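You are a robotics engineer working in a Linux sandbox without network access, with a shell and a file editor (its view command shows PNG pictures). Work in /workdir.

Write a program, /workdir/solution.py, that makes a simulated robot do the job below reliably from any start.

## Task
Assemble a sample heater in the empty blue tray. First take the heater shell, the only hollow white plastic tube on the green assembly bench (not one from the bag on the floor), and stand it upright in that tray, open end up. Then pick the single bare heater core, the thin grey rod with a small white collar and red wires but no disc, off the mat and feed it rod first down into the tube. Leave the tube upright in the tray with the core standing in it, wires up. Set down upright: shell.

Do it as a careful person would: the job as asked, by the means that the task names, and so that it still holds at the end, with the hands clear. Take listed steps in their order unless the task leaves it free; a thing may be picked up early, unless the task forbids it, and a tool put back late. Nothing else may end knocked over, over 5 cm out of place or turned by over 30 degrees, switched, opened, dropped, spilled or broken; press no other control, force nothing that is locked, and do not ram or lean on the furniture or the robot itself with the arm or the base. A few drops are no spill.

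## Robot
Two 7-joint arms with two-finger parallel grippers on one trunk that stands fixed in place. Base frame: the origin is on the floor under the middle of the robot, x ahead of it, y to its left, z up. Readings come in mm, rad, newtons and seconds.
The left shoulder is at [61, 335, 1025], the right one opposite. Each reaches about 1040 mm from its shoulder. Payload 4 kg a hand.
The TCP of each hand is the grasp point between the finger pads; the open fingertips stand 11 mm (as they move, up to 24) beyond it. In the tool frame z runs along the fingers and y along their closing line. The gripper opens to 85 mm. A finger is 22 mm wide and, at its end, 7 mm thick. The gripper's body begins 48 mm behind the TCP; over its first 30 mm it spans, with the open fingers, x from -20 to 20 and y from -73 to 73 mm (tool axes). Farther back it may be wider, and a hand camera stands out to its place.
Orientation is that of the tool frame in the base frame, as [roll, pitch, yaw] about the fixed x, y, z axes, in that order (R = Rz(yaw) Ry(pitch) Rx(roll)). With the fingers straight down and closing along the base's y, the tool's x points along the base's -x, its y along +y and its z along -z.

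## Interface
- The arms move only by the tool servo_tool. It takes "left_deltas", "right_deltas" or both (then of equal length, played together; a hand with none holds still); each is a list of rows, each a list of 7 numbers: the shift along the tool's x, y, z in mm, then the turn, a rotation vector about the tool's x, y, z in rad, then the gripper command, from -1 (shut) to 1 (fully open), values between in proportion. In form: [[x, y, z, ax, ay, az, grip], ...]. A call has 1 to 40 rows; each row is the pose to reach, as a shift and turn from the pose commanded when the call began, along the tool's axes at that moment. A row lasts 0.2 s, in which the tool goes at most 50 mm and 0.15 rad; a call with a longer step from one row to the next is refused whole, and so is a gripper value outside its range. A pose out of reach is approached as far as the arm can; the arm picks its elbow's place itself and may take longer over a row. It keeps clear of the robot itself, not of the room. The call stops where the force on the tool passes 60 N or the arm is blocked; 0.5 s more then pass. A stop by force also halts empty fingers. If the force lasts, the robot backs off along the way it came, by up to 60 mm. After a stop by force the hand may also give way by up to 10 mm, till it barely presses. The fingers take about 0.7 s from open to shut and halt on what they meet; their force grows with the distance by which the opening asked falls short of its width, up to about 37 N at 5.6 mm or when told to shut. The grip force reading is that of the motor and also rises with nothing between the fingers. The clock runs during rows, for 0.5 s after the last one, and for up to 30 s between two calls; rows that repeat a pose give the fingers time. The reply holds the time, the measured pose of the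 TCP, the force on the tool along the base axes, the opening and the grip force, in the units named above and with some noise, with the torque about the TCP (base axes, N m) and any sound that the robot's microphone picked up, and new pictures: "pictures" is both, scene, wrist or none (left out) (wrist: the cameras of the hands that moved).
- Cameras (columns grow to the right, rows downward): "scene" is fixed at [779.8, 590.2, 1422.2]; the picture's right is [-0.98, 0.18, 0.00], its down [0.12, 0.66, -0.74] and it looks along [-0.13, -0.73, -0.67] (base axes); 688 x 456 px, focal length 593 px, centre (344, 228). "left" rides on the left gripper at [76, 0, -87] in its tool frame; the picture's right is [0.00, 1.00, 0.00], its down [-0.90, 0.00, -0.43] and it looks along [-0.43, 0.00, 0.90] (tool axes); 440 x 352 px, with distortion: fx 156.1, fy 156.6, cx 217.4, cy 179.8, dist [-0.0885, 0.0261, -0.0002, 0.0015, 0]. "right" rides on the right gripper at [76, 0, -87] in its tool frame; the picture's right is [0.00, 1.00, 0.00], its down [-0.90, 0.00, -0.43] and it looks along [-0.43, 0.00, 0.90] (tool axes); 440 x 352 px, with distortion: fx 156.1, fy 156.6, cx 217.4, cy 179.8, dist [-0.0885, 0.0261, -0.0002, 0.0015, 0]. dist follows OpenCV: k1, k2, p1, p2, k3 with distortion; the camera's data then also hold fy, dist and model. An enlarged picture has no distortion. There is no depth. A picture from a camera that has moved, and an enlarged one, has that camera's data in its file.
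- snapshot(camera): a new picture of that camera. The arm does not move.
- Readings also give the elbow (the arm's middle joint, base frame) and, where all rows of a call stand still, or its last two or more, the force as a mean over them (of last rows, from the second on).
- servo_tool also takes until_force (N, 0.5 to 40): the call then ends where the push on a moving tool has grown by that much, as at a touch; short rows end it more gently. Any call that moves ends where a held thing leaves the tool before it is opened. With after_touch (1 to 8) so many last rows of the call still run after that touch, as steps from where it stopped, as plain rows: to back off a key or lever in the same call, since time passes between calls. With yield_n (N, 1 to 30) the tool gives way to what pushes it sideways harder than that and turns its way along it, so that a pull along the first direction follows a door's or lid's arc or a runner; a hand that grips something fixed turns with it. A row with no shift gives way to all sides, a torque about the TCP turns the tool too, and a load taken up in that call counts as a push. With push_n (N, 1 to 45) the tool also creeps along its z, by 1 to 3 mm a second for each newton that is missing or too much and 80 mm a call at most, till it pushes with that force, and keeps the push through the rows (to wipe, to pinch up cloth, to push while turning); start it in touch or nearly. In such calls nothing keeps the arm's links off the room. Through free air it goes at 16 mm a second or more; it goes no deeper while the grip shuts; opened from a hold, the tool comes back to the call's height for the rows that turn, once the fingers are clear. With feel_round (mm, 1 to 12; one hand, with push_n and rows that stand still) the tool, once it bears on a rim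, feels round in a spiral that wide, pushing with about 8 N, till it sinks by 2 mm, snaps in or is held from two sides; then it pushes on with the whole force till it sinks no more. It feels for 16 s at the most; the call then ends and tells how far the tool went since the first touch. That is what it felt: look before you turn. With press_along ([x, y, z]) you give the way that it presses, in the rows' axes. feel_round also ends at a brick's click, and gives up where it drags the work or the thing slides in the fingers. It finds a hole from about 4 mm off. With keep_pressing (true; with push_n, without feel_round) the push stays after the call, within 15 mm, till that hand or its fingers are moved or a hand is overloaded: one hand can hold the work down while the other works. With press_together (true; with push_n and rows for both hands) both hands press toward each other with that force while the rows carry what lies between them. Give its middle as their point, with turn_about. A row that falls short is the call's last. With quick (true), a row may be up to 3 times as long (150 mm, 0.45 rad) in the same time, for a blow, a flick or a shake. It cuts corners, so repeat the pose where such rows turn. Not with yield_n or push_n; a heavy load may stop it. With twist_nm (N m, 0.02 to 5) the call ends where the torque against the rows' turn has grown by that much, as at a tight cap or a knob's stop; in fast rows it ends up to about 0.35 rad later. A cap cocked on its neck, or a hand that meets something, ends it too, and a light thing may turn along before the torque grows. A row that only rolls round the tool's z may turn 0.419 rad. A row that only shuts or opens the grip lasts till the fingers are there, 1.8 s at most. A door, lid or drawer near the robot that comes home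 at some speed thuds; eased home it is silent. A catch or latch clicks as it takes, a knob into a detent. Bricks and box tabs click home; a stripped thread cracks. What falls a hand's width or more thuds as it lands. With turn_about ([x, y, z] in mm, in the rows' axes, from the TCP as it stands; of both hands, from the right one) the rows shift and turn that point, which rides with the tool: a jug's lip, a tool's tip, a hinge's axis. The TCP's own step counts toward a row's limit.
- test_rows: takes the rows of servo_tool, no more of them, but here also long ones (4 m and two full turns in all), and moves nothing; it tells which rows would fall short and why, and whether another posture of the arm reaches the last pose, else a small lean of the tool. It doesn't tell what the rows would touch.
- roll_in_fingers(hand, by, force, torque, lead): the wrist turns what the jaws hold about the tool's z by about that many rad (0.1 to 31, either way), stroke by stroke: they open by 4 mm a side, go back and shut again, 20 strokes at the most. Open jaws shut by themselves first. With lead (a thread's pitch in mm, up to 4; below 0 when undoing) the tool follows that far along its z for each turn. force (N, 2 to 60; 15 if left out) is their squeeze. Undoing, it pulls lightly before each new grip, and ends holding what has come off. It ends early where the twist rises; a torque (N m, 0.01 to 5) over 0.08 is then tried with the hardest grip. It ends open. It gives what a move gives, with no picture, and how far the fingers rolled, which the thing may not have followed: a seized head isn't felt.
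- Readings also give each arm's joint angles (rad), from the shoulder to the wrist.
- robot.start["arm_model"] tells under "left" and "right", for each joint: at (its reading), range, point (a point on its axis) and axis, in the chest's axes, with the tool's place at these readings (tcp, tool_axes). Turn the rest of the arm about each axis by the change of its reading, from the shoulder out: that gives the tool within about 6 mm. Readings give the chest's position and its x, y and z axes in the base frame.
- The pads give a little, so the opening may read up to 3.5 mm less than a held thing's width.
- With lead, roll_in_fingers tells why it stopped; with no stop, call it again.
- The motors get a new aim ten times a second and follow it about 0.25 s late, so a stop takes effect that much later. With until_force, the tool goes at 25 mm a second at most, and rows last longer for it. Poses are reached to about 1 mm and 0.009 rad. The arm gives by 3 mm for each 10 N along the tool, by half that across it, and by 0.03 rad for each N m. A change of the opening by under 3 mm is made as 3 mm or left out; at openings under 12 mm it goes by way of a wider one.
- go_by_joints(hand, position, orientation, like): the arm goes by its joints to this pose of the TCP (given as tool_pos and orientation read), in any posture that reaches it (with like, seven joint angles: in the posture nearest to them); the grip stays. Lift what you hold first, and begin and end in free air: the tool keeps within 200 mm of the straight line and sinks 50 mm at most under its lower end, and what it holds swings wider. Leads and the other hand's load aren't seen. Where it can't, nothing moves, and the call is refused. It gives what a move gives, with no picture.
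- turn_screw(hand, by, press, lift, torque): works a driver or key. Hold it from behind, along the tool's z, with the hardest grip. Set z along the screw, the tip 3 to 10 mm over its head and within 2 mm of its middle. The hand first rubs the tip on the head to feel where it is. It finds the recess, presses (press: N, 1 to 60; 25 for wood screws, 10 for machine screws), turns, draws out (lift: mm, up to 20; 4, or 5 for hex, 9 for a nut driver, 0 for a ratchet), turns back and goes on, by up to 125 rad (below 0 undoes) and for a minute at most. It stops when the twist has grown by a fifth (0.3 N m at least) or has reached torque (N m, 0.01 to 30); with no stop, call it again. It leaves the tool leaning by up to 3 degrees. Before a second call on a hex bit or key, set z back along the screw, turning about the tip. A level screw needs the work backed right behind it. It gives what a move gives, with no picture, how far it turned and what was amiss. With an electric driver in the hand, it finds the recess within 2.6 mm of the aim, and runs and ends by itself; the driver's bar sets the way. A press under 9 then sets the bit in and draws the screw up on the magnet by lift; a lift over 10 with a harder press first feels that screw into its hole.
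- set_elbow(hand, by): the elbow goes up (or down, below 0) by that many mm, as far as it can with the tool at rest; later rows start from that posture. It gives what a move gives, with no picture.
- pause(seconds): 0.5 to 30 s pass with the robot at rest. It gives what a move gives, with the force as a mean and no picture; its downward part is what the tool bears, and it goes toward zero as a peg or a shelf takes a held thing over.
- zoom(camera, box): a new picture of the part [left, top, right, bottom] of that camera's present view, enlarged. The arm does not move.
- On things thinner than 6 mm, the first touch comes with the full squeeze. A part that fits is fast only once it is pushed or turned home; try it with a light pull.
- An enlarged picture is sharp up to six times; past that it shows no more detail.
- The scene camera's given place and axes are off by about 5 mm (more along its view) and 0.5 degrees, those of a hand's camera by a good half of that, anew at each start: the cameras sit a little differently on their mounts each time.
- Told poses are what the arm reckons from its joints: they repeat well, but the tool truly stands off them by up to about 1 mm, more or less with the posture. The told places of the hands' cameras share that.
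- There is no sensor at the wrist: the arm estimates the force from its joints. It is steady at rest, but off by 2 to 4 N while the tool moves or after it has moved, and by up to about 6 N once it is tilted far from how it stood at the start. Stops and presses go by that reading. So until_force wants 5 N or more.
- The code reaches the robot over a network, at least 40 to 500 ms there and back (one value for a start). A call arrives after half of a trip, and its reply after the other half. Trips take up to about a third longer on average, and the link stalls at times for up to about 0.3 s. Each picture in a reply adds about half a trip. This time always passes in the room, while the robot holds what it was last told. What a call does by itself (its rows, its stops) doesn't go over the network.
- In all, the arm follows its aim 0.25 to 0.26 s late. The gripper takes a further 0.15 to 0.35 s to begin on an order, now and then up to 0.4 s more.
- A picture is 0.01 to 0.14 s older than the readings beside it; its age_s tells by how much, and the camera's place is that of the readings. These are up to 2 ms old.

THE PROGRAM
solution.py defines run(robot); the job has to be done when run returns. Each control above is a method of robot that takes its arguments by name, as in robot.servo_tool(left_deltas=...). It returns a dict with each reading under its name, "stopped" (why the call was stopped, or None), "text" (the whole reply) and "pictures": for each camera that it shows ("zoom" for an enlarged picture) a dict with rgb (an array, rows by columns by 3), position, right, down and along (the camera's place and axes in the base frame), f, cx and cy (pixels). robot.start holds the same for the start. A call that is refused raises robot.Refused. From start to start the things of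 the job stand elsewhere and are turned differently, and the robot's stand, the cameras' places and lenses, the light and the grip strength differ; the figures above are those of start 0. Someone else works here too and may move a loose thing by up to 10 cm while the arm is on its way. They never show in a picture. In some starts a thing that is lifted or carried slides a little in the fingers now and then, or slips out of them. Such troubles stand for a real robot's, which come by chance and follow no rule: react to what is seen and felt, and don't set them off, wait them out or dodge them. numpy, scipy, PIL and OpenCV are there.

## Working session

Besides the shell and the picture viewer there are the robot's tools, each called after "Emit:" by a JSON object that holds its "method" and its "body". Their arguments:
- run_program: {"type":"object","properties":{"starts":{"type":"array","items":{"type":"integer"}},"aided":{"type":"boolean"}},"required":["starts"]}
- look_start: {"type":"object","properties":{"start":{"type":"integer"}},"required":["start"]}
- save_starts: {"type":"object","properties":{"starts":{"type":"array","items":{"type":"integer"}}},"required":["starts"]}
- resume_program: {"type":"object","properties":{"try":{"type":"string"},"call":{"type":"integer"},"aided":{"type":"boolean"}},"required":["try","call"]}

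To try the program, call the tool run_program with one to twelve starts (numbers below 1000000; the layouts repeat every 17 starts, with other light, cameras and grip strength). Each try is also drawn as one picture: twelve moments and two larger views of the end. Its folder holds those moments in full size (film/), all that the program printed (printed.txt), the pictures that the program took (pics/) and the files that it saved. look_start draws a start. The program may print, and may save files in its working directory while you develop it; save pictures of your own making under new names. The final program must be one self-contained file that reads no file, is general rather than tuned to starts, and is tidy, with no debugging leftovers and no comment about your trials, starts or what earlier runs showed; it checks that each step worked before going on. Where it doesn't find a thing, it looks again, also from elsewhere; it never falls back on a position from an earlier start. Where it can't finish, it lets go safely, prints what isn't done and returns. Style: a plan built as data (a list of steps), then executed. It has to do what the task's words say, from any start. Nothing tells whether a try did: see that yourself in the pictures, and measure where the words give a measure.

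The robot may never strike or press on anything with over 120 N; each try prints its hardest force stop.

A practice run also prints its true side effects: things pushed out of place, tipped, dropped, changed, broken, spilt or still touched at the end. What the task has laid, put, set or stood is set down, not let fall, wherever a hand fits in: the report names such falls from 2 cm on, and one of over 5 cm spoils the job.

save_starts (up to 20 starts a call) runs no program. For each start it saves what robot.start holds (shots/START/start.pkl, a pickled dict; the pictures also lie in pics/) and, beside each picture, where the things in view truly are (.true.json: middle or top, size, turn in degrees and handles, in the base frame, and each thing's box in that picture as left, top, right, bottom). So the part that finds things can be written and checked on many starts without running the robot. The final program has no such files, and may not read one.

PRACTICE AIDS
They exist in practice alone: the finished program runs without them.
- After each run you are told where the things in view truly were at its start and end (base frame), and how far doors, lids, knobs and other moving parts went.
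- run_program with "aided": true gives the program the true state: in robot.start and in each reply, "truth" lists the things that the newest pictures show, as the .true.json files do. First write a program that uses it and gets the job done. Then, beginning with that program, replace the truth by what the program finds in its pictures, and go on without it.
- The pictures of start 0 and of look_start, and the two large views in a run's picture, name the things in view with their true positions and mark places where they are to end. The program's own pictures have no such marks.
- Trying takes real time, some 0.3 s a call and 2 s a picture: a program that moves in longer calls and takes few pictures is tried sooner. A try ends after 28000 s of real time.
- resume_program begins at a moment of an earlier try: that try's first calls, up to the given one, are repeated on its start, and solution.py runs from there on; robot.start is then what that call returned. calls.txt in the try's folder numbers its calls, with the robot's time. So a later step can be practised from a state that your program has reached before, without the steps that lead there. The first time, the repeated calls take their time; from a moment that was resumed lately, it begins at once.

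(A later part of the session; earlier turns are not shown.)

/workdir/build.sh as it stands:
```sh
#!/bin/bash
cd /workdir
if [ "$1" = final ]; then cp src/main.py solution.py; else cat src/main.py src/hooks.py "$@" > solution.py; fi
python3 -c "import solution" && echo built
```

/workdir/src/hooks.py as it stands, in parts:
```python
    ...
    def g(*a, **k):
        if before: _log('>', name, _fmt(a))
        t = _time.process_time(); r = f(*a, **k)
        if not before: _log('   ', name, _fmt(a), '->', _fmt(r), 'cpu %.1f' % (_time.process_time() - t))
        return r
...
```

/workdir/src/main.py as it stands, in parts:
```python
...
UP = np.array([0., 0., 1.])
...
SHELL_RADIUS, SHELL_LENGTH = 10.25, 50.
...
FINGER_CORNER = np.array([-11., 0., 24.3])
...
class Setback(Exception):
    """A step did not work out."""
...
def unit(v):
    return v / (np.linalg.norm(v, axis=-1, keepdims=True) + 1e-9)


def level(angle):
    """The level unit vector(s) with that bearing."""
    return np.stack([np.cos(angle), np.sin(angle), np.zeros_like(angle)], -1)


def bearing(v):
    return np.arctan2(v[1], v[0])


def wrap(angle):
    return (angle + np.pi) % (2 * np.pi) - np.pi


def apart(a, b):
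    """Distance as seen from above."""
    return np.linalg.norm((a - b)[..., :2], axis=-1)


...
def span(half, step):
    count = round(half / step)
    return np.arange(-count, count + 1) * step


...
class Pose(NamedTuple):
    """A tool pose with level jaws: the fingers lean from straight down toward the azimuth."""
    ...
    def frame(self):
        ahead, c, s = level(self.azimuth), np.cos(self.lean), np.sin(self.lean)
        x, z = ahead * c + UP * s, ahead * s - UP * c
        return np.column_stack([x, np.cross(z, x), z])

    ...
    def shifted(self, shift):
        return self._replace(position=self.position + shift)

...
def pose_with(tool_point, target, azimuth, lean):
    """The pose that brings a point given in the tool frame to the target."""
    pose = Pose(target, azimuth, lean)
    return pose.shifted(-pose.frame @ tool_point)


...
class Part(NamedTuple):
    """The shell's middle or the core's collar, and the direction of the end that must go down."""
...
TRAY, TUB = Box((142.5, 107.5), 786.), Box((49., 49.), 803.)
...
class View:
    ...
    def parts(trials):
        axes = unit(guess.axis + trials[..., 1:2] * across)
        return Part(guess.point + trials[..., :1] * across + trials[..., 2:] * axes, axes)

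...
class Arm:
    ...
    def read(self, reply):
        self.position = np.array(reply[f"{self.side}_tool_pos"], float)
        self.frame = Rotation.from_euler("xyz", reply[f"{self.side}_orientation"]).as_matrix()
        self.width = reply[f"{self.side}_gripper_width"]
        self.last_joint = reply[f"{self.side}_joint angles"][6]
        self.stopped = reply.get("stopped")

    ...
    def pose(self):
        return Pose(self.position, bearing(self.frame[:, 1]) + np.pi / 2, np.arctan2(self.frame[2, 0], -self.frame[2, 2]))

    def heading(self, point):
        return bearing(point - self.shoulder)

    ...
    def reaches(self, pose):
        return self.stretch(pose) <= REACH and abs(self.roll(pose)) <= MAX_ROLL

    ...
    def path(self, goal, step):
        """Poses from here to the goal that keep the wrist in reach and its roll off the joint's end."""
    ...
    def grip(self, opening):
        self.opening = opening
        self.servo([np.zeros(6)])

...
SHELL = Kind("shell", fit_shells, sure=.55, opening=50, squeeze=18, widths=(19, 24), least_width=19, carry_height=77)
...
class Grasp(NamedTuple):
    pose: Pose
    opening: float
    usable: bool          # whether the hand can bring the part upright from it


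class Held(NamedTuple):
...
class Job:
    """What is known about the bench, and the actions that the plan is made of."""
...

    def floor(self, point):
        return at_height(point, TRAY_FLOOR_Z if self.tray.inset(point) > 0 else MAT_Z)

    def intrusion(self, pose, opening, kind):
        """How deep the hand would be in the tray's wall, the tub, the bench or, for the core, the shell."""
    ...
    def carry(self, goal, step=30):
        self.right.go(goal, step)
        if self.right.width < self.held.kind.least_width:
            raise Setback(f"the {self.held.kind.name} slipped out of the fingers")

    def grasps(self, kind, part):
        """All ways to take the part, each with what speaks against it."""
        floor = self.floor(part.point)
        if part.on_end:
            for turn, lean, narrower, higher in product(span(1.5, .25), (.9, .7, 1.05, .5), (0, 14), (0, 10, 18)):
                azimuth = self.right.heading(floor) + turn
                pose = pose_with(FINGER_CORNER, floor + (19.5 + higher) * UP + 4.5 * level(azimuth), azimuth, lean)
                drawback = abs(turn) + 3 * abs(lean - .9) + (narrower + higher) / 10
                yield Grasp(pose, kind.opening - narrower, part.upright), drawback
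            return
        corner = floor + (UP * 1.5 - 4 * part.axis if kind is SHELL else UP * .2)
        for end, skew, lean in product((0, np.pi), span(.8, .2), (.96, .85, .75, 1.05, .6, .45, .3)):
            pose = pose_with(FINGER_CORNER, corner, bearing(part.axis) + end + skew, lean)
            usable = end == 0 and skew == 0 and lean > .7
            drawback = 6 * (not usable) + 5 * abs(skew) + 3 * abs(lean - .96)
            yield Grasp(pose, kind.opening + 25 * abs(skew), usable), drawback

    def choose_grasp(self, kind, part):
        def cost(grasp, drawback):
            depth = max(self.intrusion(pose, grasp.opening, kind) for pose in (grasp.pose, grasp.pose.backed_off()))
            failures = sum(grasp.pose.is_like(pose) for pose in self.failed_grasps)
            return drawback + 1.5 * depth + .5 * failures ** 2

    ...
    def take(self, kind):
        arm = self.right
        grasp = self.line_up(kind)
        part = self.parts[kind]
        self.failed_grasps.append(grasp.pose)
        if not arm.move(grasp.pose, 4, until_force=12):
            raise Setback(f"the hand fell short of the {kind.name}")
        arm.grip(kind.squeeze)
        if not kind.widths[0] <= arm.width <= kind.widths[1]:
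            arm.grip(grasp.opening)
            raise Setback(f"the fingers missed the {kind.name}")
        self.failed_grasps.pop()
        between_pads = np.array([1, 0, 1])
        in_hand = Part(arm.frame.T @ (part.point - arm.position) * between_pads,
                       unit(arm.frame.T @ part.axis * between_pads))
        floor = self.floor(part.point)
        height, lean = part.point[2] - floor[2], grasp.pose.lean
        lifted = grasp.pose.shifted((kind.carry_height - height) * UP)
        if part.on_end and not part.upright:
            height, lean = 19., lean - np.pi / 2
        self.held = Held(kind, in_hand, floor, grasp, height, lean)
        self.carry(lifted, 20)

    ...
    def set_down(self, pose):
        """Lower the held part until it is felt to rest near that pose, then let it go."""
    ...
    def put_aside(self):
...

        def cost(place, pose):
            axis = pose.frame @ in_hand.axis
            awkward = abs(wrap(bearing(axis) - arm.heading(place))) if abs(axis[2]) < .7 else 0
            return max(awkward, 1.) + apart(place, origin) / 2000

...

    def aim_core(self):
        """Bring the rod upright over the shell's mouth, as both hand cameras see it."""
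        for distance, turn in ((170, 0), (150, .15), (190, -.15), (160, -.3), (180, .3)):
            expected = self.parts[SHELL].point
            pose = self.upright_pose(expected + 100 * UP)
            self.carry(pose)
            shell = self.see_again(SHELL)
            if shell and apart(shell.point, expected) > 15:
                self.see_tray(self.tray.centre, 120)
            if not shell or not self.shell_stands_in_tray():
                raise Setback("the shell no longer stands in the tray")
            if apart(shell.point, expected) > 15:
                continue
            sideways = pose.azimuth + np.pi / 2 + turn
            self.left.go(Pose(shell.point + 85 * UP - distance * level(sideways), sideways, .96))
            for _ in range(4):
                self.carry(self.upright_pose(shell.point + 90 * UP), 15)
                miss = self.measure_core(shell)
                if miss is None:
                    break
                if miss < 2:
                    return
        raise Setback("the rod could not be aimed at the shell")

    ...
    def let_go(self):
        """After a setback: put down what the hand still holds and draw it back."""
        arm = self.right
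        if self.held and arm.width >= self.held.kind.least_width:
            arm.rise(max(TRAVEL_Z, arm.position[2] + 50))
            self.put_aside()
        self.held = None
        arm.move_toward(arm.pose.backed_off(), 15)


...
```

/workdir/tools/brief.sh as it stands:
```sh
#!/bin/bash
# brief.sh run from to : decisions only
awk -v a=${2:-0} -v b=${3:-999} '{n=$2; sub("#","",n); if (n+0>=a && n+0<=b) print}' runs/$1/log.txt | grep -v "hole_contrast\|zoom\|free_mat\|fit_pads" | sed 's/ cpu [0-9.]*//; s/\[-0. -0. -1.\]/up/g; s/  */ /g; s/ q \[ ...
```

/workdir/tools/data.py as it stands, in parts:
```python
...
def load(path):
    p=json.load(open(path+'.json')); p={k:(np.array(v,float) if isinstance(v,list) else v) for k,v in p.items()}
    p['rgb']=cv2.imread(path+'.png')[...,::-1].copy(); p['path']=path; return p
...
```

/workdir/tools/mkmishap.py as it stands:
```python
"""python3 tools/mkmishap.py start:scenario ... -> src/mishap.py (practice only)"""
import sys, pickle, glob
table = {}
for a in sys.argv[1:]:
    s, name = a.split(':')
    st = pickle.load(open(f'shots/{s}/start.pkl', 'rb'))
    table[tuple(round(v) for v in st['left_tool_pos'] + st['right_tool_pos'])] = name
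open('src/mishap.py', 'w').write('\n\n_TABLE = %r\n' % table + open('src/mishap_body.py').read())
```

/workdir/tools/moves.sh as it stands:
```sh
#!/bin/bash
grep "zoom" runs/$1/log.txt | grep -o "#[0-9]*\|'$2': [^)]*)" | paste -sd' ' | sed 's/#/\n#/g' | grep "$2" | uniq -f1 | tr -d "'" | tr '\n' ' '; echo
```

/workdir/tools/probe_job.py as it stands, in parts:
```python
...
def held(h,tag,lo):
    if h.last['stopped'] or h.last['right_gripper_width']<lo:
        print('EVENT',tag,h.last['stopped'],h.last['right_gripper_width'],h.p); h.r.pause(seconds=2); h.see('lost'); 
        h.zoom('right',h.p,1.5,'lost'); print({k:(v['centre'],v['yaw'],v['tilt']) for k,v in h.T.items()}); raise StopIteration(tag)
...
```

```bash
cd /workdir && ls runs/018_start15 | head; W=170 tools/brief.sh 018_start15 25 75 | head -80
```

```text
calls.txt
film
film.png
log.txt
pics
printed.txt
solution.py
 48.7 #25 go_by right 0 [570.1, -149.9, 949.8] F [-0.4, 1.0, 1.6] w 18.4 
 50.2 #26 servo right 1 [570.1, -149.8, 949.7] F [-0.5, 0.8, 1.6] w 50.3 
 50.2 #27 > FIND THE EMPTY BLUE TRAY ()
 50.2 #28 fit_box ((view) box(None 0) [820. -90. 750.] 300.00) -> (box([945. -6. 803.] 1) 1.00)
 50.2 #30 fit_box ((view view) box(None 0) [820. -90. 750.] 300.00) -> (box([666. 84. 786.] 0) 0.93)
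 50.2 #30 > FIND THE SHELL ( shell)
 50.2 #31 fit_standing_shell (view [820. -90. 750.] 100.00) -> (P([740.7 8.4 775. ] up) 0.18)
 50.2 #31 fit_lying_shell (view [820. -90. 750.] 100.00) -> (P([919. 5.6 760.3] [0.01 1. 0. ]) 0.28)
 50.2 #32 fit_standing_shell (view [820. 110. 750.] 100.00) -> (P([754.7 42.9 775. ] up) 0.24)
 50.2 #32 fit_lying_shell (view [820. 110. 750.] 100.00) -> (P([774.2 51.8 760.2] [-0.32 -0.95 -0. ]) 0.82)
 50.2 #33 fit_standing_shell (view [774.18 51.76 753. ] 20.00) -> (P([753.3 40.8 778. ] up) 0.25)
 50.2 #33 fit_lying_shell (view [774.18 51.76 753. ] 20.00) -> (P([771.2 49.8 763.2] [-0.34 -0.94 -0. ]) 0.81)
 50.2 #33 > PICK THE SHELL UP ( shell)
 50.2 #33 > take ( shell)
 50.2 #33 choose_grasp ( shell P([771.2 49.8 763.2] [-0.34 -0.94 -0. ])) -> (pose([758.3 47.1 776.1] 24 60) 70.00 False)
 60.1 #34 servo right 10 [711.1, 25.3, 860.7] F [1.5, 1.4, 0.4] w 70.4 
 61.4 #35 servo right 2 [710.8, 25.7, 826.0] F [0.1, 2.9, 0.8] w 70.4 
 61.4 #36 fit_standing_shell (view [771.21 49.76 753. ] 20.00) -> (P([756.8 54.6 778. ] up) 0.11)
 61.4 #36 fit_lying_shell (view [771.21 49.76 753. ] 20.00) -> (P([774.8 51.8 763.2] [-0.33 -0.94 -0. ]) 0.71)
 61.4 #36 choose_grasp ( shell P([774.8 51.8 763.2] [-0.33 -0.94 -0. ])) -> (pose([774.9 47.1 779.8] 82 43) 55.00 False)
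 65.0 #37 servo right 9 [774.5, 46.9, 804.6] F [-1.0, 1.5, 2.4] w 55.3 
 65.0 #38 fit_lying_shell (view [774.77 51.76 753. ] 8) -> (P([780.7 53.9 763.3] [-0.34 -0.94 -0. ]) 0.64)
 65.0 #38 still_there ( shell right) -> False
 66.7 #39 servo right 3 [769.8, 6.0, 843.0] F [0.7, -0.1, 0.7] w 55.3 
 66.7 #39 choose_grasp ( shell P([774.8 51.8 763.2] [-0.33 -0.94 -0. ])) -> (pose([774.9 47.1 779.8] 82 43) 55.00 False)
 66.7 #40 fit_standing_shell (view [774.77 51.76 753. ] 20.00) -> (P([782.4 57.4 778. ] up) 0.42)
 66.7 #40 fit_lying_shell (view [774.77 51.76 753. ] 20.00) -> (P([781.8 54.8 763.2] [-0.32 -0.95 -0. ]) 0.82)
 66.7 #40 choose_grasp ( shell P([781.8 54.8 763.2] [-0.32 -0.95 -0. ])) -> (pose([782. 50.1 779.8] 83 43) 55.00 False)
 68.7 #41 servo right 4 [782.9, 48.8, 808.3] F [-0.1, -2.6, 5.4] w 55.6 
 69.6 #42 servo right 1 [783.5, 50.2, 807.9] F [-0.3, -3.0, 8.2] w 55.9 
 70.5 #43 servo right 1 [783.5, 50.0, 808.0] F [0.5, -3.0, 10.3] w 55.9 
 72.1 #44 servo right 3 [772.9, 10.9, 834.0] F [0.2, 0.8, 0.7] w 55.3 
 73.1 #45 servo right 1 [776.9, 9.6, 844.1] F [-0.1, 1.0, 0.6] w 55.3 
 73.1 #45 choose_grasp ( shell P([781.8 54.8 763.2] [-0.32 -0.95 -0. ])) -> (pose([782. 50.1 779.8] 83 43) 55.00 False)
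 73.1 #46 fit_standing_shell (view [781.77 54.76 753. ] 20.00) -> (P([783.1 57.5 778. ] up) 0.40)
 73.1 #46 fit_lying_shell (view [781.77 54.76 753. ] 20.00) -> (P([781.7 54.8 763.2] [-0.33 -0.94 -0. ]) 0.83)
 73.1 #46 choose_grasp ( shell P([781.7 54.8 763.2] [-0.33 -0.94 -0. ])) -> (pose([781.9 50.1 779.8] 82 43) 55.00 False)
 75.0 #47 servo right 3 [783.3, 49.5, 808.0] F [-1.0, -1.9, 6.7] w 55.6 
 75.9 #48 servo right 1 [783.4, 49.7, 807.9] F [0.0, -2.1, 8.7] w 55.9 
 76.7 #49 servo right 1 [783.6, 49.8, 807.6] F [0.5, -3.5, 11.3] w 55.9 
 78.0 #50 servo right 3 [772.3, 11.3, 834.6] F [1.7, 0.5, 0.9] w 55.3 
 78.9 #51 servo right 1 [775.7, 9.6, 843.2] F [0.6, 0.7, 1.2] w 55.3 
 78.9 #51 choose_grasp ( shell P([781.7 54.8 763.2] [-0.33 -0.94 -0. ])) -> (pose([780.9 43.1 776.1] 82 60) 55.00 False)
 81.0 #52 servo right 3 [774.6, -8.2, 825.0] F [0.9, 0.1, 1.0] w 55.3 
 81.0 #53 fit_standing_shell (view [781.73 54.76 753. ] 20.00) -> (P([780.3 49.9 778. ] up) 0.40)
 81.0 #53 fit_lying_shell (view [781.73 54.76 753. ] 20.00) -> (P([781.7 56.8 763.3] [-0.31 -0.95 -0. ]) 0.79)
 81.0 #53 choose_grasp ( shell P([781.7 56.8 763.3] [-0.31 -0.95 -0. ])) -> (pose([781.2 45.1 776.1] 84 60) 55.00 False)
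 83.0 #54 servo right 4 [781.9, 44.7, 805.8] F [0.1, -2.7, 5.1] w 55.6 
 83.9 #55 servo right 1 [782.9, 45.1, 805.6] F [1.2, -2.9, 8.9] w 55.6 
 84.8 #56 servo right 1 [782.8, 45.1, 805.4] F [1.8, -2.3, 11.9] w 55.9 
 86.0 #57 servo right 3 [771.8, -6.3, 814.1] F [1.3, 1.9, 0.6] w 55.3 
 87.1 #58 servo right 1 [775.3, -5.9, 826.0] F [0.1, 1.3, 0.3] w 55.3 
 87.1 #58 choose_grasp ( shell P([781.7 56.8 763.3] [-0.31 -0.95 -0. ])) -> (pose([781.2 45.1 776.1] 84 60) 55.00 False)
 87.1 #59 fit_standing_shell (view [781.73 56.76 753. ] 20.00) -> (P([780.9 50.6 778. ] up) 0.41)
 87.1 #59 fit_lying_shell (view [781.73 56.76 753. ] 20.00) -> (P([782.7 57.8 763.2] [-0.3 -0.95 -0. ]) 0.80)
 87.1 #59 choose_grasp ( shell P([782.7 57.8 763.2] [-0.3 -0.95 -0. ])) -> (pose([782.3 46.1 776.1] 84 60) 55.00 False)
 89.0 #60 servo right 3 [783.7, 45.2, 805.7] F [0.6, -2.2, 7.8] w 55.6 
 89.8 #61 servo right 1 [784.7, 45.6, 805.1] F [1.8, -1.9, 9.3] w 55.9 
 90.7 #62 servo right 1 [783.7, 45.8, 805.3] F [1.9, -1.4, 12.4] w 55.9 
 92.0 #63 servo right 3 [772.4, -4.3, 814.1] F [2.5, 2.0, 0.3] w 55.3 
 92.8 #64 servo right 1 [776.6, -5.5, 826.4] F [0.6, 1.6, 0.5] w 55.3 
 92.8 #64 > let_go ()
 94.5 #65 servo right 5 [770.9, -57.2, 875.4] F [0.6, 0.2, -0.1] w 55.3 
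 94.5 #65 > BRING BOTH HANDS TO WHERE THEY SEE THE BENCH ()
 95.4 #66 go_by left 0 [539.9, 359.9, 1000.0] F [-2.0, 0.6, 2.4] w 85.2 
 96.7 #67 servo right 3 [771.2, -58.0, 930.5] F [0.7, 1.7, 0.6] w 55.3 
 102.0 #68 go_by right 0 [569.8, -150.2, 950.3] F [-1.4, 0.5, 0.2] w 55.3 
 103.3 #69 servo right 1 [570.2, -150.0, 950.0] F [-1.4, 0.7, 0.2] w 50.3 
 103.3 #70 > FIND THE EMPTY BLUE TRAY ()
 103.3 #71 fit_box ((view) box(None 0) [820. -90. 750.] 300.00) -> (box([937. -6. 803.] 1) 1.00)
 103.3 #73 fit_box ((view view) box(None 0) [820. -90. 750.] 300.00) -> (box([669. 74. 786.] -2) 0.87)
 103.3 #73 > FIND THE SHELL ( shell)
 103.3 #74 fit_standing_shell (view [820. -90. 750.] 100.00) -> (P([747.7 1.3 775. ] up) 0.21)
 103.3 #74 fit_lying_shell (view [820. -90. 750.] 100.00) -> (P([801.4 -0.5 760.2] [ 0.75 -0.67 -0. ]) 0.26)
 103.3 #75 fit_standing_shell (view [820. 110. 750.] 100.00) -> (P([759.1 28.8 775. ] up) 0.27)
 103.3 #75 fit_lying_shell (view [820. 110. 750.] 100.00) -> (P([776.1 35.6 760.2] [-0.37 -0.93 -0. ]) 0.82)
```

```bash
cd /workdir && cp src/main.py src/main_v18.py && python3 - <<'E'
s=open('src/main.py').read()
def rep(a,b):
    global s
    assert s.count(a)==1,(a,s.count(a))
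    s=s.replace(a,b)
rep('''    usable: bool          # whether the hand can bring the part upright from it
''','''    usable: bool          # whether the hand can bring the part upright from it
    wider: float = 0.     # than the part's thickness, where the jaws take it by its ends
''')
rep('''        if self.right.width < self.held.kind.least_width:
            raise Setback(f"the {self.held.kind.name} slipped out of the fingers")
''','''        if not self.holds_part():
            raise Setback(f"the {self.held.kind.name} slipped out of the fingers")
''')
rep('''    def floor(self, point):
''','''    def holds_part(self):
        return self.held is not None and self.right.width >= self.held.kind.least_width + self.held.grasp.wider

    def floor(self, point):
''')
rep('''        if self.held and arm.width >= self.held.kind.least_width:
''','''        if self.holds_part():
''')
rep('''            yield Grasp(pose, kind.opening + 25 * abs(skew), usable), drawback
''','''            yield Grasp(pose, kind.opening + 25 * abs(skew), usable), drawback
        if kind is SHELL:
            for side, short, lean in product((-1, 1), (0, 3, 6), (.96, .75, .5)):
                azimuth = bearing(part.axis) + side * np.pi / 2
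                pose = pose_with(FINGER_CORNER, floor - short * level(azimuth), azimuth, lean)
                yield Grasp(pose, SHELL_LENGTH + 20, False, SHELL_LENGTH - 2 * SHELL_RADIUS), 8 + short / 3
''')
rep('''        arm.grip(kind.squeeze)
        if not kind.widths[0] <= arm.width <= kind.widths[1]:
''','''        arm.grip(kind.squeeze + grasp.wider)
        if not kind.widths[0] <= arm.width - grasp.wider <= kind.widths[1]:
''')
rep('''                       unit(arm.frame.T @ part.axis * between_pads))
''','''                       unit(arm.frame.T @ part.axis * (1 - between_pads if grasp.wider else between_pads)))
''')
rep('''        return Pose(self.position, bearing(self.frame[:, 1]) + np.pi / 2, np.arctan2(self.frame[2, 0], -self.frame[2, 2]))
''','''        lean = np.arctan2(self.frame[2, 0], -self.frame[2, 2])
        return Pose(self.position, bearing(self.frame[:, 1]) + np.pi / 2, lean)
''')
open('src/main.py','w').write(s)
E
cat src/mishap_body.py; awk 'length>120{print FILENAME": "FNR": "length}' src/main.py; python3 tools/mkmishap.py 15:shell_drop=0.62 && ./build.sh src/mishap.py
```

```text
_run2 = run
def run(robot):
    key = np.array(list(robot.start['left_tool_pos']) + list(robot.start['right_tool_pos']))
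    names = _TABLE[min(_TABLE, key=lambda k: np.abs(key - k).sum())].split('+')
    print('staged:', names)
    rng = np.random.default_rng(int(abs(key).sum() * 10))
    def drop(job):
        arm = job.right; o = arm.opening
        arm.grip(arm.width + 12); arm.grip(o); _log('STAGED DROP')
    def once(name):
        for n in names:
            if n.split('=')[0] == name:
                names.remove(n); return [float(v) for v in n.split('=')[1].split(',')] if '=' in n else True
    carry = Job.carry
    def staged_carry(job, goal, step=30):
        arm = job.right; k = job.held.kind.name; far = apart(arm.position, goal.position) > 60
        if far:
            a = once(k + '_drop')          # share of the way, change of lean
            if a:
                path = list(arm.path(goal, 10)); p = path[int(a[0] * (len(path) - 1))]
                if len(a) > 1: p = p._replace(lean=p.lean + a[1])
                if len(a) > 2: p = p.shifted(a[2] * level(p.azimuth))
                arm.go(p); drop(job)
        carry(job, goal, step)
    Job.carry = staged_carry
    line_up = Job.line_up
    def staged_line_up(job, kind):
        a = once(kind.name + '_moved')
        if a: job.parts[kind] = job.parts[kind]._replace(point=job.parts[kind].point + [a[0], a[1], 0]); _log('STAGED MOVE')
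        a = once(kind.name + '_turn')     # take it and lay it down with that bearing at that place
        if a:
            job.take(kind); kind_, in_hand, origin, grasp, height, _ = job.held
            place = job.floor(origin + [a[1], a[2], 0]) if len(a) > 1 else origin
            pose = pose_with(in_hand.point, place + height * UP, np.radians(a[0]), grasp.pose.lean)
            job.carry(pose.shifted(60 * UP)); job.set_down(pose); _log('STAGED TURN')
            job.parts[kind] = job.parts[kind]._replace(point=place + height * UP); job.find(kind)
        return line_up(job, kind)
    Job.line_up = staged_line_up
    aim = Job.aim_core
    def staged_aim(job):
        a = once('tube_moved')
        if a: job.parts[SHELL] = job.parts[SHELL]._replace(point=job.parts[SHELL].point + [a[0], a[1], 0]); job.tray = job.tray._replace(centre=job.tray.centre + [a[0], a[1], 0]); _log('STAGED MOVE')
        return aim(job)
    Job.aim_core = staged_aim
    take = Job.take
    def staged_take(job, kind):
        take(job, kind)
        a = once('tray_moved')
        if a: job.tray = job.tray._replace(centre=job.tray.centre + [a[0], a[1], 0]); _log('STAGED MOVE')
    Job.take = staged_take
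    if once('core_blind'): object.__setattr__(CORE, 'fit', lambda *a: [])
    if once('flip'):                      # misjudge a lying shell's ends until it has been stood up
        hc = hole_contrast
        globals()['hole_contrast'] = lambda v, e, o: hc(v, e, o) if o[2] > .5 or _state.get('stood') else 5.6 - hc(v, e, o)
        pose_of = Job.upright_pose
        def noted(job, t): _state['stood'] = _state.get('stood') or job.held.height < 15; return pose_of(job, t)
        Job.upright_pose = noted
    set_down = Job.set_down
    def staged_set_down(job, pose):
        a = once('tilt') if job.held.kind is SHELL else None
        if a: pose = pose_with(job.held.part.point, pose.position + pose.frame @ job.held.part.point, pose.azimuth, pose.lean + a[0]); _log('STAGED TILT')
        set_down(job, pose)
    Job.set_down = staged_set_down
    measure = Job.measure_core
    def staged_measure(job, shell):
        miss = measure(job, shell)
        a = once('miss') if miss is not None and miss < 2 else None
        if a: job.held = job.held._replace(part=job.held.part._replace(point=job.held.part.point + [0, a[0], 0])); _log('STAGED MISS')
        return miss
    Job.measure_core = staged_measure
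    _run2(robot)
built
```

Emit:
{"method": "run_program", "body": {"starts": [15], "aided": true}}

```text
start 15: the program ran to its end; ended at 510 s after 331 calls; force stops 0; side effects: none; picture: runs/020_start15/film.png
truly, at the start (base frame, mm): plastic shell middle [909.0, -126.0, 775.0], turned -146.0 degrees; spare tray middle [670.0, 87.0, 768.0], turned -89.0 degrees; wired heater core middle [670.0, -138.0, 753.0], turned 0.0 degrees; first shell bore top [909.0, -126.0, 752.0], turned -146.0 degrees
truly, at the end (base frame, mm): plastic shell middle [667.0, 84.0, 778.0], turned 97.0 degrees; spare tray middle [670.0, 87.0, 768.0], turned -89.0 degrees; wired heater core middle [663.0, 82.0, 792.0], turned 43.0 degrees; first shell bore top [667.0, 84.0, 755.0], turned 97.0 degrees; finished heater unit middle [897.0, -334.0, 757.0], turned 0.0 degrees; sleeve tub lid middle [950.0, -1.0, 798.0], turned -90.0 degrees; sleeve tub middle [950.0, -1.0, 775.0], turned -90.0 degrees
truly, parts that move: bottom right small parts cabinet drawer slides from 0 (shut) to 125 (open) mm: 0 at the start, 0 to 0 on the way, 0 at the end; bottom third small parts cabinet drawer slides from 0 (shut) to 125 (open) mm: 0 at the start, 0 to 0 on the way, 0 at the end; bottom second small parts cabinet drawer slides from 0 (shut) to 125 (open) mm: 0 at the start, 0 to 0 on the way, 0 at the end; bottom left small parts cabinet drawer slides from 0 (shut) to 125 (open) mm: 0 at the start, 0 to 0 on the way, 0 at the end
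staged: ['shell_drop=0.62']
Could not stand the shell upright in the tray: the shell slipped out of the fingers.
Could not pick the shell up: the shell could not be turned to suit the hand.
Could not pick the shell up: the shell could not be turned to suit the hand.
Could not pick the shell up: the shell could not be turned to suit the hand.
Done: the shell stands in the tray with the core in it.
```

```bash
cd /workdir; grep -E "choose_grasp|> put_aside|> take|> [A-Z]|hole_contrast" runs/020_start15/log.txt | cut -c1-150 | sed -n 1,90p
```

```text
   0.0 #0 > BRING BOTH HANDS TO WHERE THEY SEE THE BENCH ()
  17.4 #4 > FIND THE EMPTY BLUE TRAY ()
  17.4 #7 > FIND THE SHELL ( shell)
  17.4 #8     hole_contrast (view [ 904.05 -127.74  800.  ] [0. 0. 1.]) -> 1.31 cpu 0.0
  17.4 #8     hole_contrast (view [ 896.16 -128.87  760.25] [-1.   -0.07 -0.  ]) -> 0.37 cpu 0.0
  17.4 #9     hole_contrast (view [ 904.05 -127.48  800.  ] [0. 0. 1.]) -> 1.58 cpu 0.0
  17.4 #9     hole_contrast (view [ 897.24 -128.61  760.25] [-1.   -0.07 -0.  ]) -> 0.79 cpu 0.0
  17.4 #9 > PICK THE SHELL UP ( shell)
  17.4 #9 > take ( shell)
  17.4 #9     choose_grasp ( shell P([ 904.  -127.5  775. ] [-0. -0. -1.])) -> (pose([ 896.6 -129.3  793.2] 14 52) 50 True 0.00) cpu 0.2
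  26.4 #12     hole_contrast (view [ 908.33 -126.23  800.  ] [0. 0. 1.]) -> 0.57 cpu 0.0
  26.4 #12     hole_contrast (view [ 885.64 -132.36  760.25] [-0.97 -0.25 -0.  ]) -> 0.70 cpu 0.0
  26.4 #12     choose_grasp ( shell P([ 908.3 -126.2  775. ] [-0. -0. -1.])) -> (pose([ 900.9 -128.1  793.2] 14 52) 50 True 0.00) cpu 0.2
  28.6 #14     hole_contrast (view [ 908.72 -125.87  800.  ] [0. 0. 1.]) -> 0.30 cpu 0.0
  28.6 #14     still_there ( shell right) -> True cpu 0.1
  34.1 #17 > STAND THE SHELL UPRIGHT IN THE TRAY ()
  42.6 #22 > BRING BOTH HANDS TO WHERE THEY SEE THE BENCH ()
  49.3 #27 > FIND THE EMPTY BLUE TRAY ()
  49.3 #30 > FIND THE SHELL ( shell)
  49.3 #31     hole_contrast (view [725.54   9.38 800.  ] [0. 0. 1.]) -> 1.03 cpu 0.0
  49.3 #31     hole_contrast (view [918.46 -18.1  760.25] [-0.02 -1.   -0.  ]) -> 2.65 cpu 0.0
  49.3 #32     hole_contrast (view [740.22  44.24 800.  ] [0. 0. 1.]) -> 1.67 cpu 0.0
  49.3 #32     hole_contrast (view [748.71  29.28 760.25] [-0.33 -0.95 -0.  ]) -> 12.44 cpu 0.0
  49.3 #33     hole_contrast (view [739.1  41.8 803. ] [0. 0. 1.]) -> 1.36 cpu 0.0
  49.3 #33     hole_contrast (view [747.29  27.39 763.25] [-0.34 -0.94 -0.  ]) -> 16.61 cpu 0.0
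  49.3 #33 > PICK THE SHELL UP ( shell)
  49.3 #33 > take ( shell)
  49.3 #33     choose_grasp ( shell P([755.8  50.9 763.2] [-0.34 -0.94 -0.  ])) -> (pose([743.   55.5 775.9] -20 55) 70.00 False 29.50) cpu 0.1
  59.7 #36     hole_contrast (view [746.47  39.4  803.  ] [0. 0. 1.]) -> 0.87 cpu 0.0
  59.7 #36     hole_contrast (view [763.68  76.63 763.25] [0.32 0.95 0.  ]) -> 0.96 cpu 0.0
  59.7 #36     choose_grasp ( shell P([755.8  52.9 763.2] [-0.32 -0.95 -0.  ])) -> (pose([742.9  57.2 775.9] -18 55) 70.00 False 29.50) cpu 0.1
  61.7 #38     hole_contrast (view [746.83  28.78 763.25] [-0.38 -0.93 -0.  ]) -> 0.95 cpu 0.0
  61.7 #38     still_there ( shell right) -> True cpu 0.1
  67.5 #41 > put_aside ()
  81.1 #47 > take ( shell)
  81.1 #47     choose_grasp ( shell P([760.  -70.  760.2] [ 0.82 -0.57 -0.  ])) -> (pose([752.2 -81.2 772.9] 55 55) 70.00 False 29.50) cpu 0.1
  81.1 #48     hole_contrast (view [772.93 -79.84 800.  ] [0. 0. 1.]) -> 1.29 cpu 0.0
  81.1 #48     hole_contrast (view [781.4  -84.14 760.25] [ 0.79 -0.61 -0.  ]) -> 1.20 cpu 0.0
  81.1 #48     choose_grasp ( shell P([761.6 -68.9 760.3] [-0.79  0.61  0.  ])) -> (pose([753.3 -79.7 772.9] 52 55) 70.00 False 29.50) cpu 0.1
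  82.7 #50     hole_contrast (view [749.98 -57.2  800.  ] [0. 0. 1.]) -> 1.73 cpu 0.0
  82.7 #50     hole_contrast (view [740.1  -54.1  760.25] [-0.82  0.57  0.  ]) -> 1.31 cpu 0.0
  82.7 #50     choose_grasp ( shell P([760.6 -68.4 760.2] [ 0.82 -0.57 -0.  ])) -> (pose([752.8 -79.6 772.9] 55 55) 70.00 False 29.50) cpu 0.1
  84.1 #52     hole_contrast (view [749.96 -57.25 800.  ] [0. 0. 1.]) -> 1.39 cpu 0.0
  84.1 #52     hole_contrast (view [740.45 -53.3  760.25] [-0.82  0.57  0.  ]) -> 1.09 cpu 0.0
  84.1 #52     choose_grasp ( shell P([761.  -67.6 760.2] [ 0.82 -0.57 -0.  ])) -> (pose([753.2 -78.7 772.9] 55 55) 70.00 False 29.50) cpu 0.1
  85.9 #54     hole_contrast (view [782.15 -84.28 760.25] [ 0.78 -0.63 -0.  ]) -> 1.74 cpu 0.0
  85.9 #54     still_there ( shell right) -> True cpu 0.1
  91.1 #57 > put_aside ()
 102.9 #63 > take ( shell)
 102.9 #63     choose_grasp ( shell P([761.  -67.6 760.2] [ 0.82 -0.57  0.  ])) -> (pose([753.2 -78.8 772.9] 55 55) 70.00 False 29.50) cpu 0.1
 102.9 #64     hole_contrast (view [773.   -79.25 800.  ] [0. 0. 1.]) -> 1.62 cpu 0.0
 102.9 #64     hole_contrast (view [739.16 -53.84 760.25] [-0.83  0.55  0.  ]) -> 1.35 cpu 0.0
 102.9 #64     choose_grasp ( shell P([760.  -67.7 760.2] [ 0.83 -0.55 -0.  ])) -> (pose([752.4 -79.  772.9] 56 55) 70.00 False 29.50) cpu 0.1
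 105.5 #66     hole_contrast (view [781.03 -83.67 760.25] [ 0.8 -0.6 -0. ]) -> 1.42 cpu 0.0
 105.5 #66     still_there ( shell right) -> True cpu 0.1
 111.1 #69 > put_aside ()
 121.9 #75 > take ( shell)
 121.9 #75     choose_grasp ( shell P([760.  -67.7 760.2] [ 0.82 -0.57 -0.  ])) -> (pose([752.2 -78.9 772.9] 55 55) 70.00 False 29.50) cpu 0.1
 121.9 #76     hole_contrast (view [772.04 -78.2  800.  ] [0. 0. 1.]) -> 1.29 cpu 0.0
 121.9 #76     hole_contrast (view [780.59 -83.26 760.25] [ 0.79 -0.62 -0.  ]) -> 0.75 cpu 0.0
 121.9 #76     choose_grasp ( shell P([761.  -67.8 760.2] [-0.79  0.62  0.  ])) -> (pose([752.5 -78.5 772.9] 52 55) 70.00 False 29.50) cpu 0.1
 123.4 #78     hole_contrast (view [745.82 -58.42 800.  ] [0. 0. 1.]) -> 1.17 cpu 0.0
 123.4 #78     hole_contrast (view [738.4  -52.55 760.25] [-0.82  0.57  0.  ]) -> 0.87 cpu 0.0
 123.4 #78     choose_grasp ( shell P([758.9 -66.8 760.2] [ 0.82 -0.57 -0.  ])) -> (pose([751.2 -78.  772.9] 55 55) 70.00 False 29.50) cpu 0.1
 124.8 #80     hole_contrast (view [771.8  -77.42 800.  ] [0. 0. 1.]) -> 1.23 cpu 0.0
 124.8 #80     hole_contrast (view [739.05 -51.78 760.25] [-0.82  0.57  0.  ]) -> 1.33 cpu 0.0
 124.8 #80     choose_grasp ( shell P([759.7 -65.9 760.2] [ 0.82 -0.57 -0.  ])) -> (pose([752.  -77.1 772.9] 56 55) 70.00 False 29.50) cpu 0.1
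 126.6 #82     hole_contrast (view [738.29 -52.51 760.25] [-0.82  0.58  0.  ]) -> 1.57 cpu 0.0
 126.6 #82     still_there ( shell right) -> True cpu 0.1
 131.8 #85 > put_aside ()
 142.8 #91 > take ( shell)
 142.8 #91     choose_grasp ( shell P([759.7 -65.9 760.2] [ 0.82 -0.57  0.  ])) -> (pose([751.9 -77.1 772.9] 55 55) 70.00 False 29.50) cpu 0.1
 142.8 #92     hole_contrast (view [750.28 -55.82 800.  ] [0. 0. 1.]) -> 1.81 cpu 0.0
 142.8 #92     hole_contrast (view [739.26 -51.09 760.25] [-0.82  0.57  0.  ]) -> 0.95 cpu 0.0
 142.8 #92     choose_grasp ( shell P([759.9 -65.2 760.2] [ 0.82 -0.57 -0.  ])) -> (pose([752.2 -76.4 772.9] 56 55) 70.00 False 29.50) cpu 0.1
 144.7 #94     hole_contrast (view [780.51 -81.64 760.25] [ 0.79 -0.62 -0.  ]) -> 1.70 cpu 0.0
 144.7 #94     still_there ( shell right) -> True cpu 0.1
 150.3 #97 > put_aside ()
 163.1 #104 > BRING BOTH HANDS TO WHERE THEY SEE THE BENCH ()
 171.4 #109 > FIND THE EMPTY BLUE TRAY ()
 171.4 #112 > FIND THE SHELL ( shell)
 171.4 #113     hole_contrast (view [920.63 -37.3  800.  ] [0. 0. 1.]) -> 0.92 cpu 0.0
 171.4 #113     hole_contrast (view [736.68 -52.31 760.25] [-0.81  0.59  0.  ]) -> 2.39 cpu 0.0
 171.4 #114     hole_contrast (view [744.01 -86.22 800.  ] [0. 0. 1.]) -> 1.20 cpu 0.0
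 171.4 #114     hole_contrast (view [736.57 -52.47 760.25] [-0.81  0.58  0.  ]) -> 1.92 cpu 0.0
 171.4 #114 > PICK THE SHELL UP ( shell)
 171.4 #114 > take ( shell)
 171.4 #114     choose_grasp ( shell P([756.9 -67.  760.3] [ 0.81 -0.58 -0.  ])) -> (pose([749.  -78.1 772.9] 54 55) 70.00 False 29.50) cpu 0.1
 180.3 #117     hole_contrast (view [745.   -57.35 800.  ] [0. 0. 1.]) -> 0.73 cpu 0.0
 180.3 #117     hole_contrast (view [738.04 -51.27 760.25] [-0.83  0.55  0.  ]) -> 0.82 cpu 0.0
```

```bash
cd /workdir && tools/moves.sh 020_start15 shell | fold -w 200 | head -20
```

```text
#4 shell: ([909.0, -126.0, 775.0], -146.0, 0)  #27 shell: ([757.0, 52.0, 764.0], 160.0, 90)  #48 shell: ([761.0, -69.0, 760.0], -127.0, 90)  #64 shell: ([760.0, -69.0, 760.0], -126.0, 90)  #76 shell: 
([760.0, -68.0, 760.0], -127.0, 90)  #92 shell: ([760.0, -66.0, 760.0], -126.0, 90)  #109 shell: ([759.0, -66.0, 760.0], -126.0, 90)  #141 shell: ([758.0, -66.0, 760.0], -126.0, 90)  #157 shell: ([758
.0, -65.0, 760.0], -125.0, 90)  #169 shell: ([757.0, -64.0, 760.0], -119.0, 90)  #186 shell: ([757.0, -64.0, 760.0], -120.0, 90)  #206 shell: ([757.0, -63.0, 760.0], -119.0, 90)  #218 shell: ([756.0, 
-63.0, 760.0], -120.0, 90)  #234 shell: ([756.0, -62.0, 760.0], -120.0, 90)  #250 shell: ([760.0, -130.0, 760.0], 139.0, 90)  #271 shell: ([640.0, -151.0, 760.0], -149.0, 90)  #290 shell: ([666.0, 84.
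0, 821.0], 97.0, 1)  #291 shell: ([667.0, 84.0, 821.0], 97.0, 1)  #297 shell: ([667.0, 84.0, 778.0], 96.0, 0)  #321 shell: ([667.0, 84.0, 778.0], 97.0, 0)  #331 shell: ([667.0, 84.0, 778.0], 97.0, 0) 
```

```bash
cd /workdir && python3 - <<'E'
s=open('src/main.py').read()
a=s.index("        def cost(place, pose):\n            axis = pose.frame @ in_hand.axis")
b=s.index("    def aim_core(self):")
s=s[:a]+'''        def laid(place, pose):
            return Part(place + height * UP, pose.frame @ in_hand.axis)

        def cost(place, pose):
            part = laid(place, pose)
            awkward = 0 if part.on_end else abs(wrap(bearing(part.axis) - arm.heading(place)))
            return max(awkward, 1.) + apart(place, origin) / 2000

        def has_room(place, pose):
            if self.intrusion(pose, grasp.opening, kind):
                return False
            next_grasp, _ = min(self.grasps(kind, laid(place, pose)), key=lambda option: option[1])
            return not self.intrusion(next_grasp.pose, next_grasp.opening, kind)

        options = []
        for place, turn in product([origin, *self.free_places], span(2.2, .1)):
            pose = pose_with(in_hand.point, place + height * UP, arm.heading(place) + turn, lean)
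            if arm.reaches(pose) and all(apart(place, other) > 80 for other in others):
                options.append((place, pose))
        options.sort(key=lambda option: cost(*option))
        place, pose = next((option for option in options if has_room(*option)), (origin, grasp.pose))
        self.carry(pose.shifted((kind.carry_height - height) * UP))
        self.parts[kind] = laid(place, pose)
        self.set_down(pose)

'''+s[b:]
open('src/main.py','w').write(s)
E
grep -n "def put_aside" -A 36 src/main.py
python3 - <<'E'
import sys; sys.path.insert(0,'/workdir/src')
import main as m, numpy as np, pickle, time
class R: start=pickle.load(open('/workdir/shots/15/start.pkl','rb'))
j=m.Job(R()); j.tray=m.TRAY._replace(centre=np.array([670,87,786.]),yaw=0.)
for kind,part in ((m.SHELL,m.Part(np.array([800,-150,760.25]),m.level(.2))),(m.CORE,m.Part(np.array([800,-150,753.]),m.level(.2))),(m.SHELL,m.Part(np.array([800,-150,775.]),-m.UP))):
    t=time.time(); g,d=min(j.grasps(kind,part),key=lambda o:o[1]); print(kind.name,g,d,j.intrusion(g.pose,g.opening,kind),time.time()-t)
E
```

```text
814:    def put_aside(self):
815-        """Put the held part on free mat, turned so that it is easy to take again."""
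816-        arm = self.right
817-        kind, in_hand, origin, grasp, height, lean = self.held
818-        others = [part.point for other, part in self.parts.items() if other is not kind]
819-
820-        def laid(place, pose):
821-            return Part(place + height * UP, pose.frame @ in_hand.axis)
822-
823-        def cost(place, pose):
824-            part = laid(place, pose)
825-            awkward = 0 if part.on_end else abs(wrap(bearing(part.axis) - arm.heading(place)))
826-            return max(awkward, 1.) + apart(place, origin) / 2000
827-
828-        def has_room(place, pose):
829-            if self.intrusion(pose, grasp.opening, kind):
830-                return False
831-            next_grasp, _ = min(self.grasps(kind, laid(place, pose)), key=lambda option: option[1])
832-            return not self.intrusion(next_grasp.pose, next_grasp.opening, kind)
833-
834-        options = []
835-        for place, turn in product([origin, *self.free_places], span(2.2, .1)):
836-            pose = pose_with(in_hand.point, place + height * UP, arm.heading(place) + turn, lean)
837-            if arm.reaches(pose) and all(apart(place, other) > 80 for other in others):
838-                options.append((place, pose))
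839-        options.sort(key=lambda option: cost(*option))
840-        place, pose = next((option for option in options if has_room(*option)), (origin, grasp.pose))
841-        self.carry(pose.shifted((kind.carry_height - height) * UP))
842-        self.parts[kind] = laid(place, pose)
843-        self.set_down(pose)
844-
845-    def aim_core(self):
846-        """Bring the rod upright over the shell's mouth, as both hand cameras see it."""
847-        for distance, turn in ((170, 0), (150, .15), (190, -.15), (160, -.3), (180, .3)):
848-            expected = self.parts[SHELL].point
849-            pose = self.upright_pose(expected + 100 * UP)
850-            self.carry(pose)
shell Grasp(pose=Pose(position=array([ 782.75314583, -153.49611042,  774.44764291]), azimuth=np.float64(0.2), lean=0.96), opening=np.float64(50.0), usable=True, wider=0.0) 0.0 0 0.010018587112426758
core Grasp(pose=Pose(position=array([ 786.67341214, -152.7014331 ,  773.14764291]), azimuth=np.float64(0.2), lean=0.96), opening=np.float64(26.0), usable=True, wider=0.0) 0.0 0 0.008503913879394531
shell Grasp(pose=Pose(position=array([ 792.53268293, -151.86682927,  793.22171823]), azimuth=np.float64(0.24497866312686414), lean=0.9), opening=50, usable=np.True_, wider=0.0) 0.0 0 0.023640871047973633
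```

```bash
cd /workdir && python3 tools/mkmishap.py 15:shell_drop=0.62 32:shell_drop=0.66 2:shell_drop=0.7,0.4 5:shell_drop=0.6,-0.4 13:core_drop=0.6 1:shell_drop=0.3,0.4 && ./build.sh src/mishap.py
```

```text
built
```

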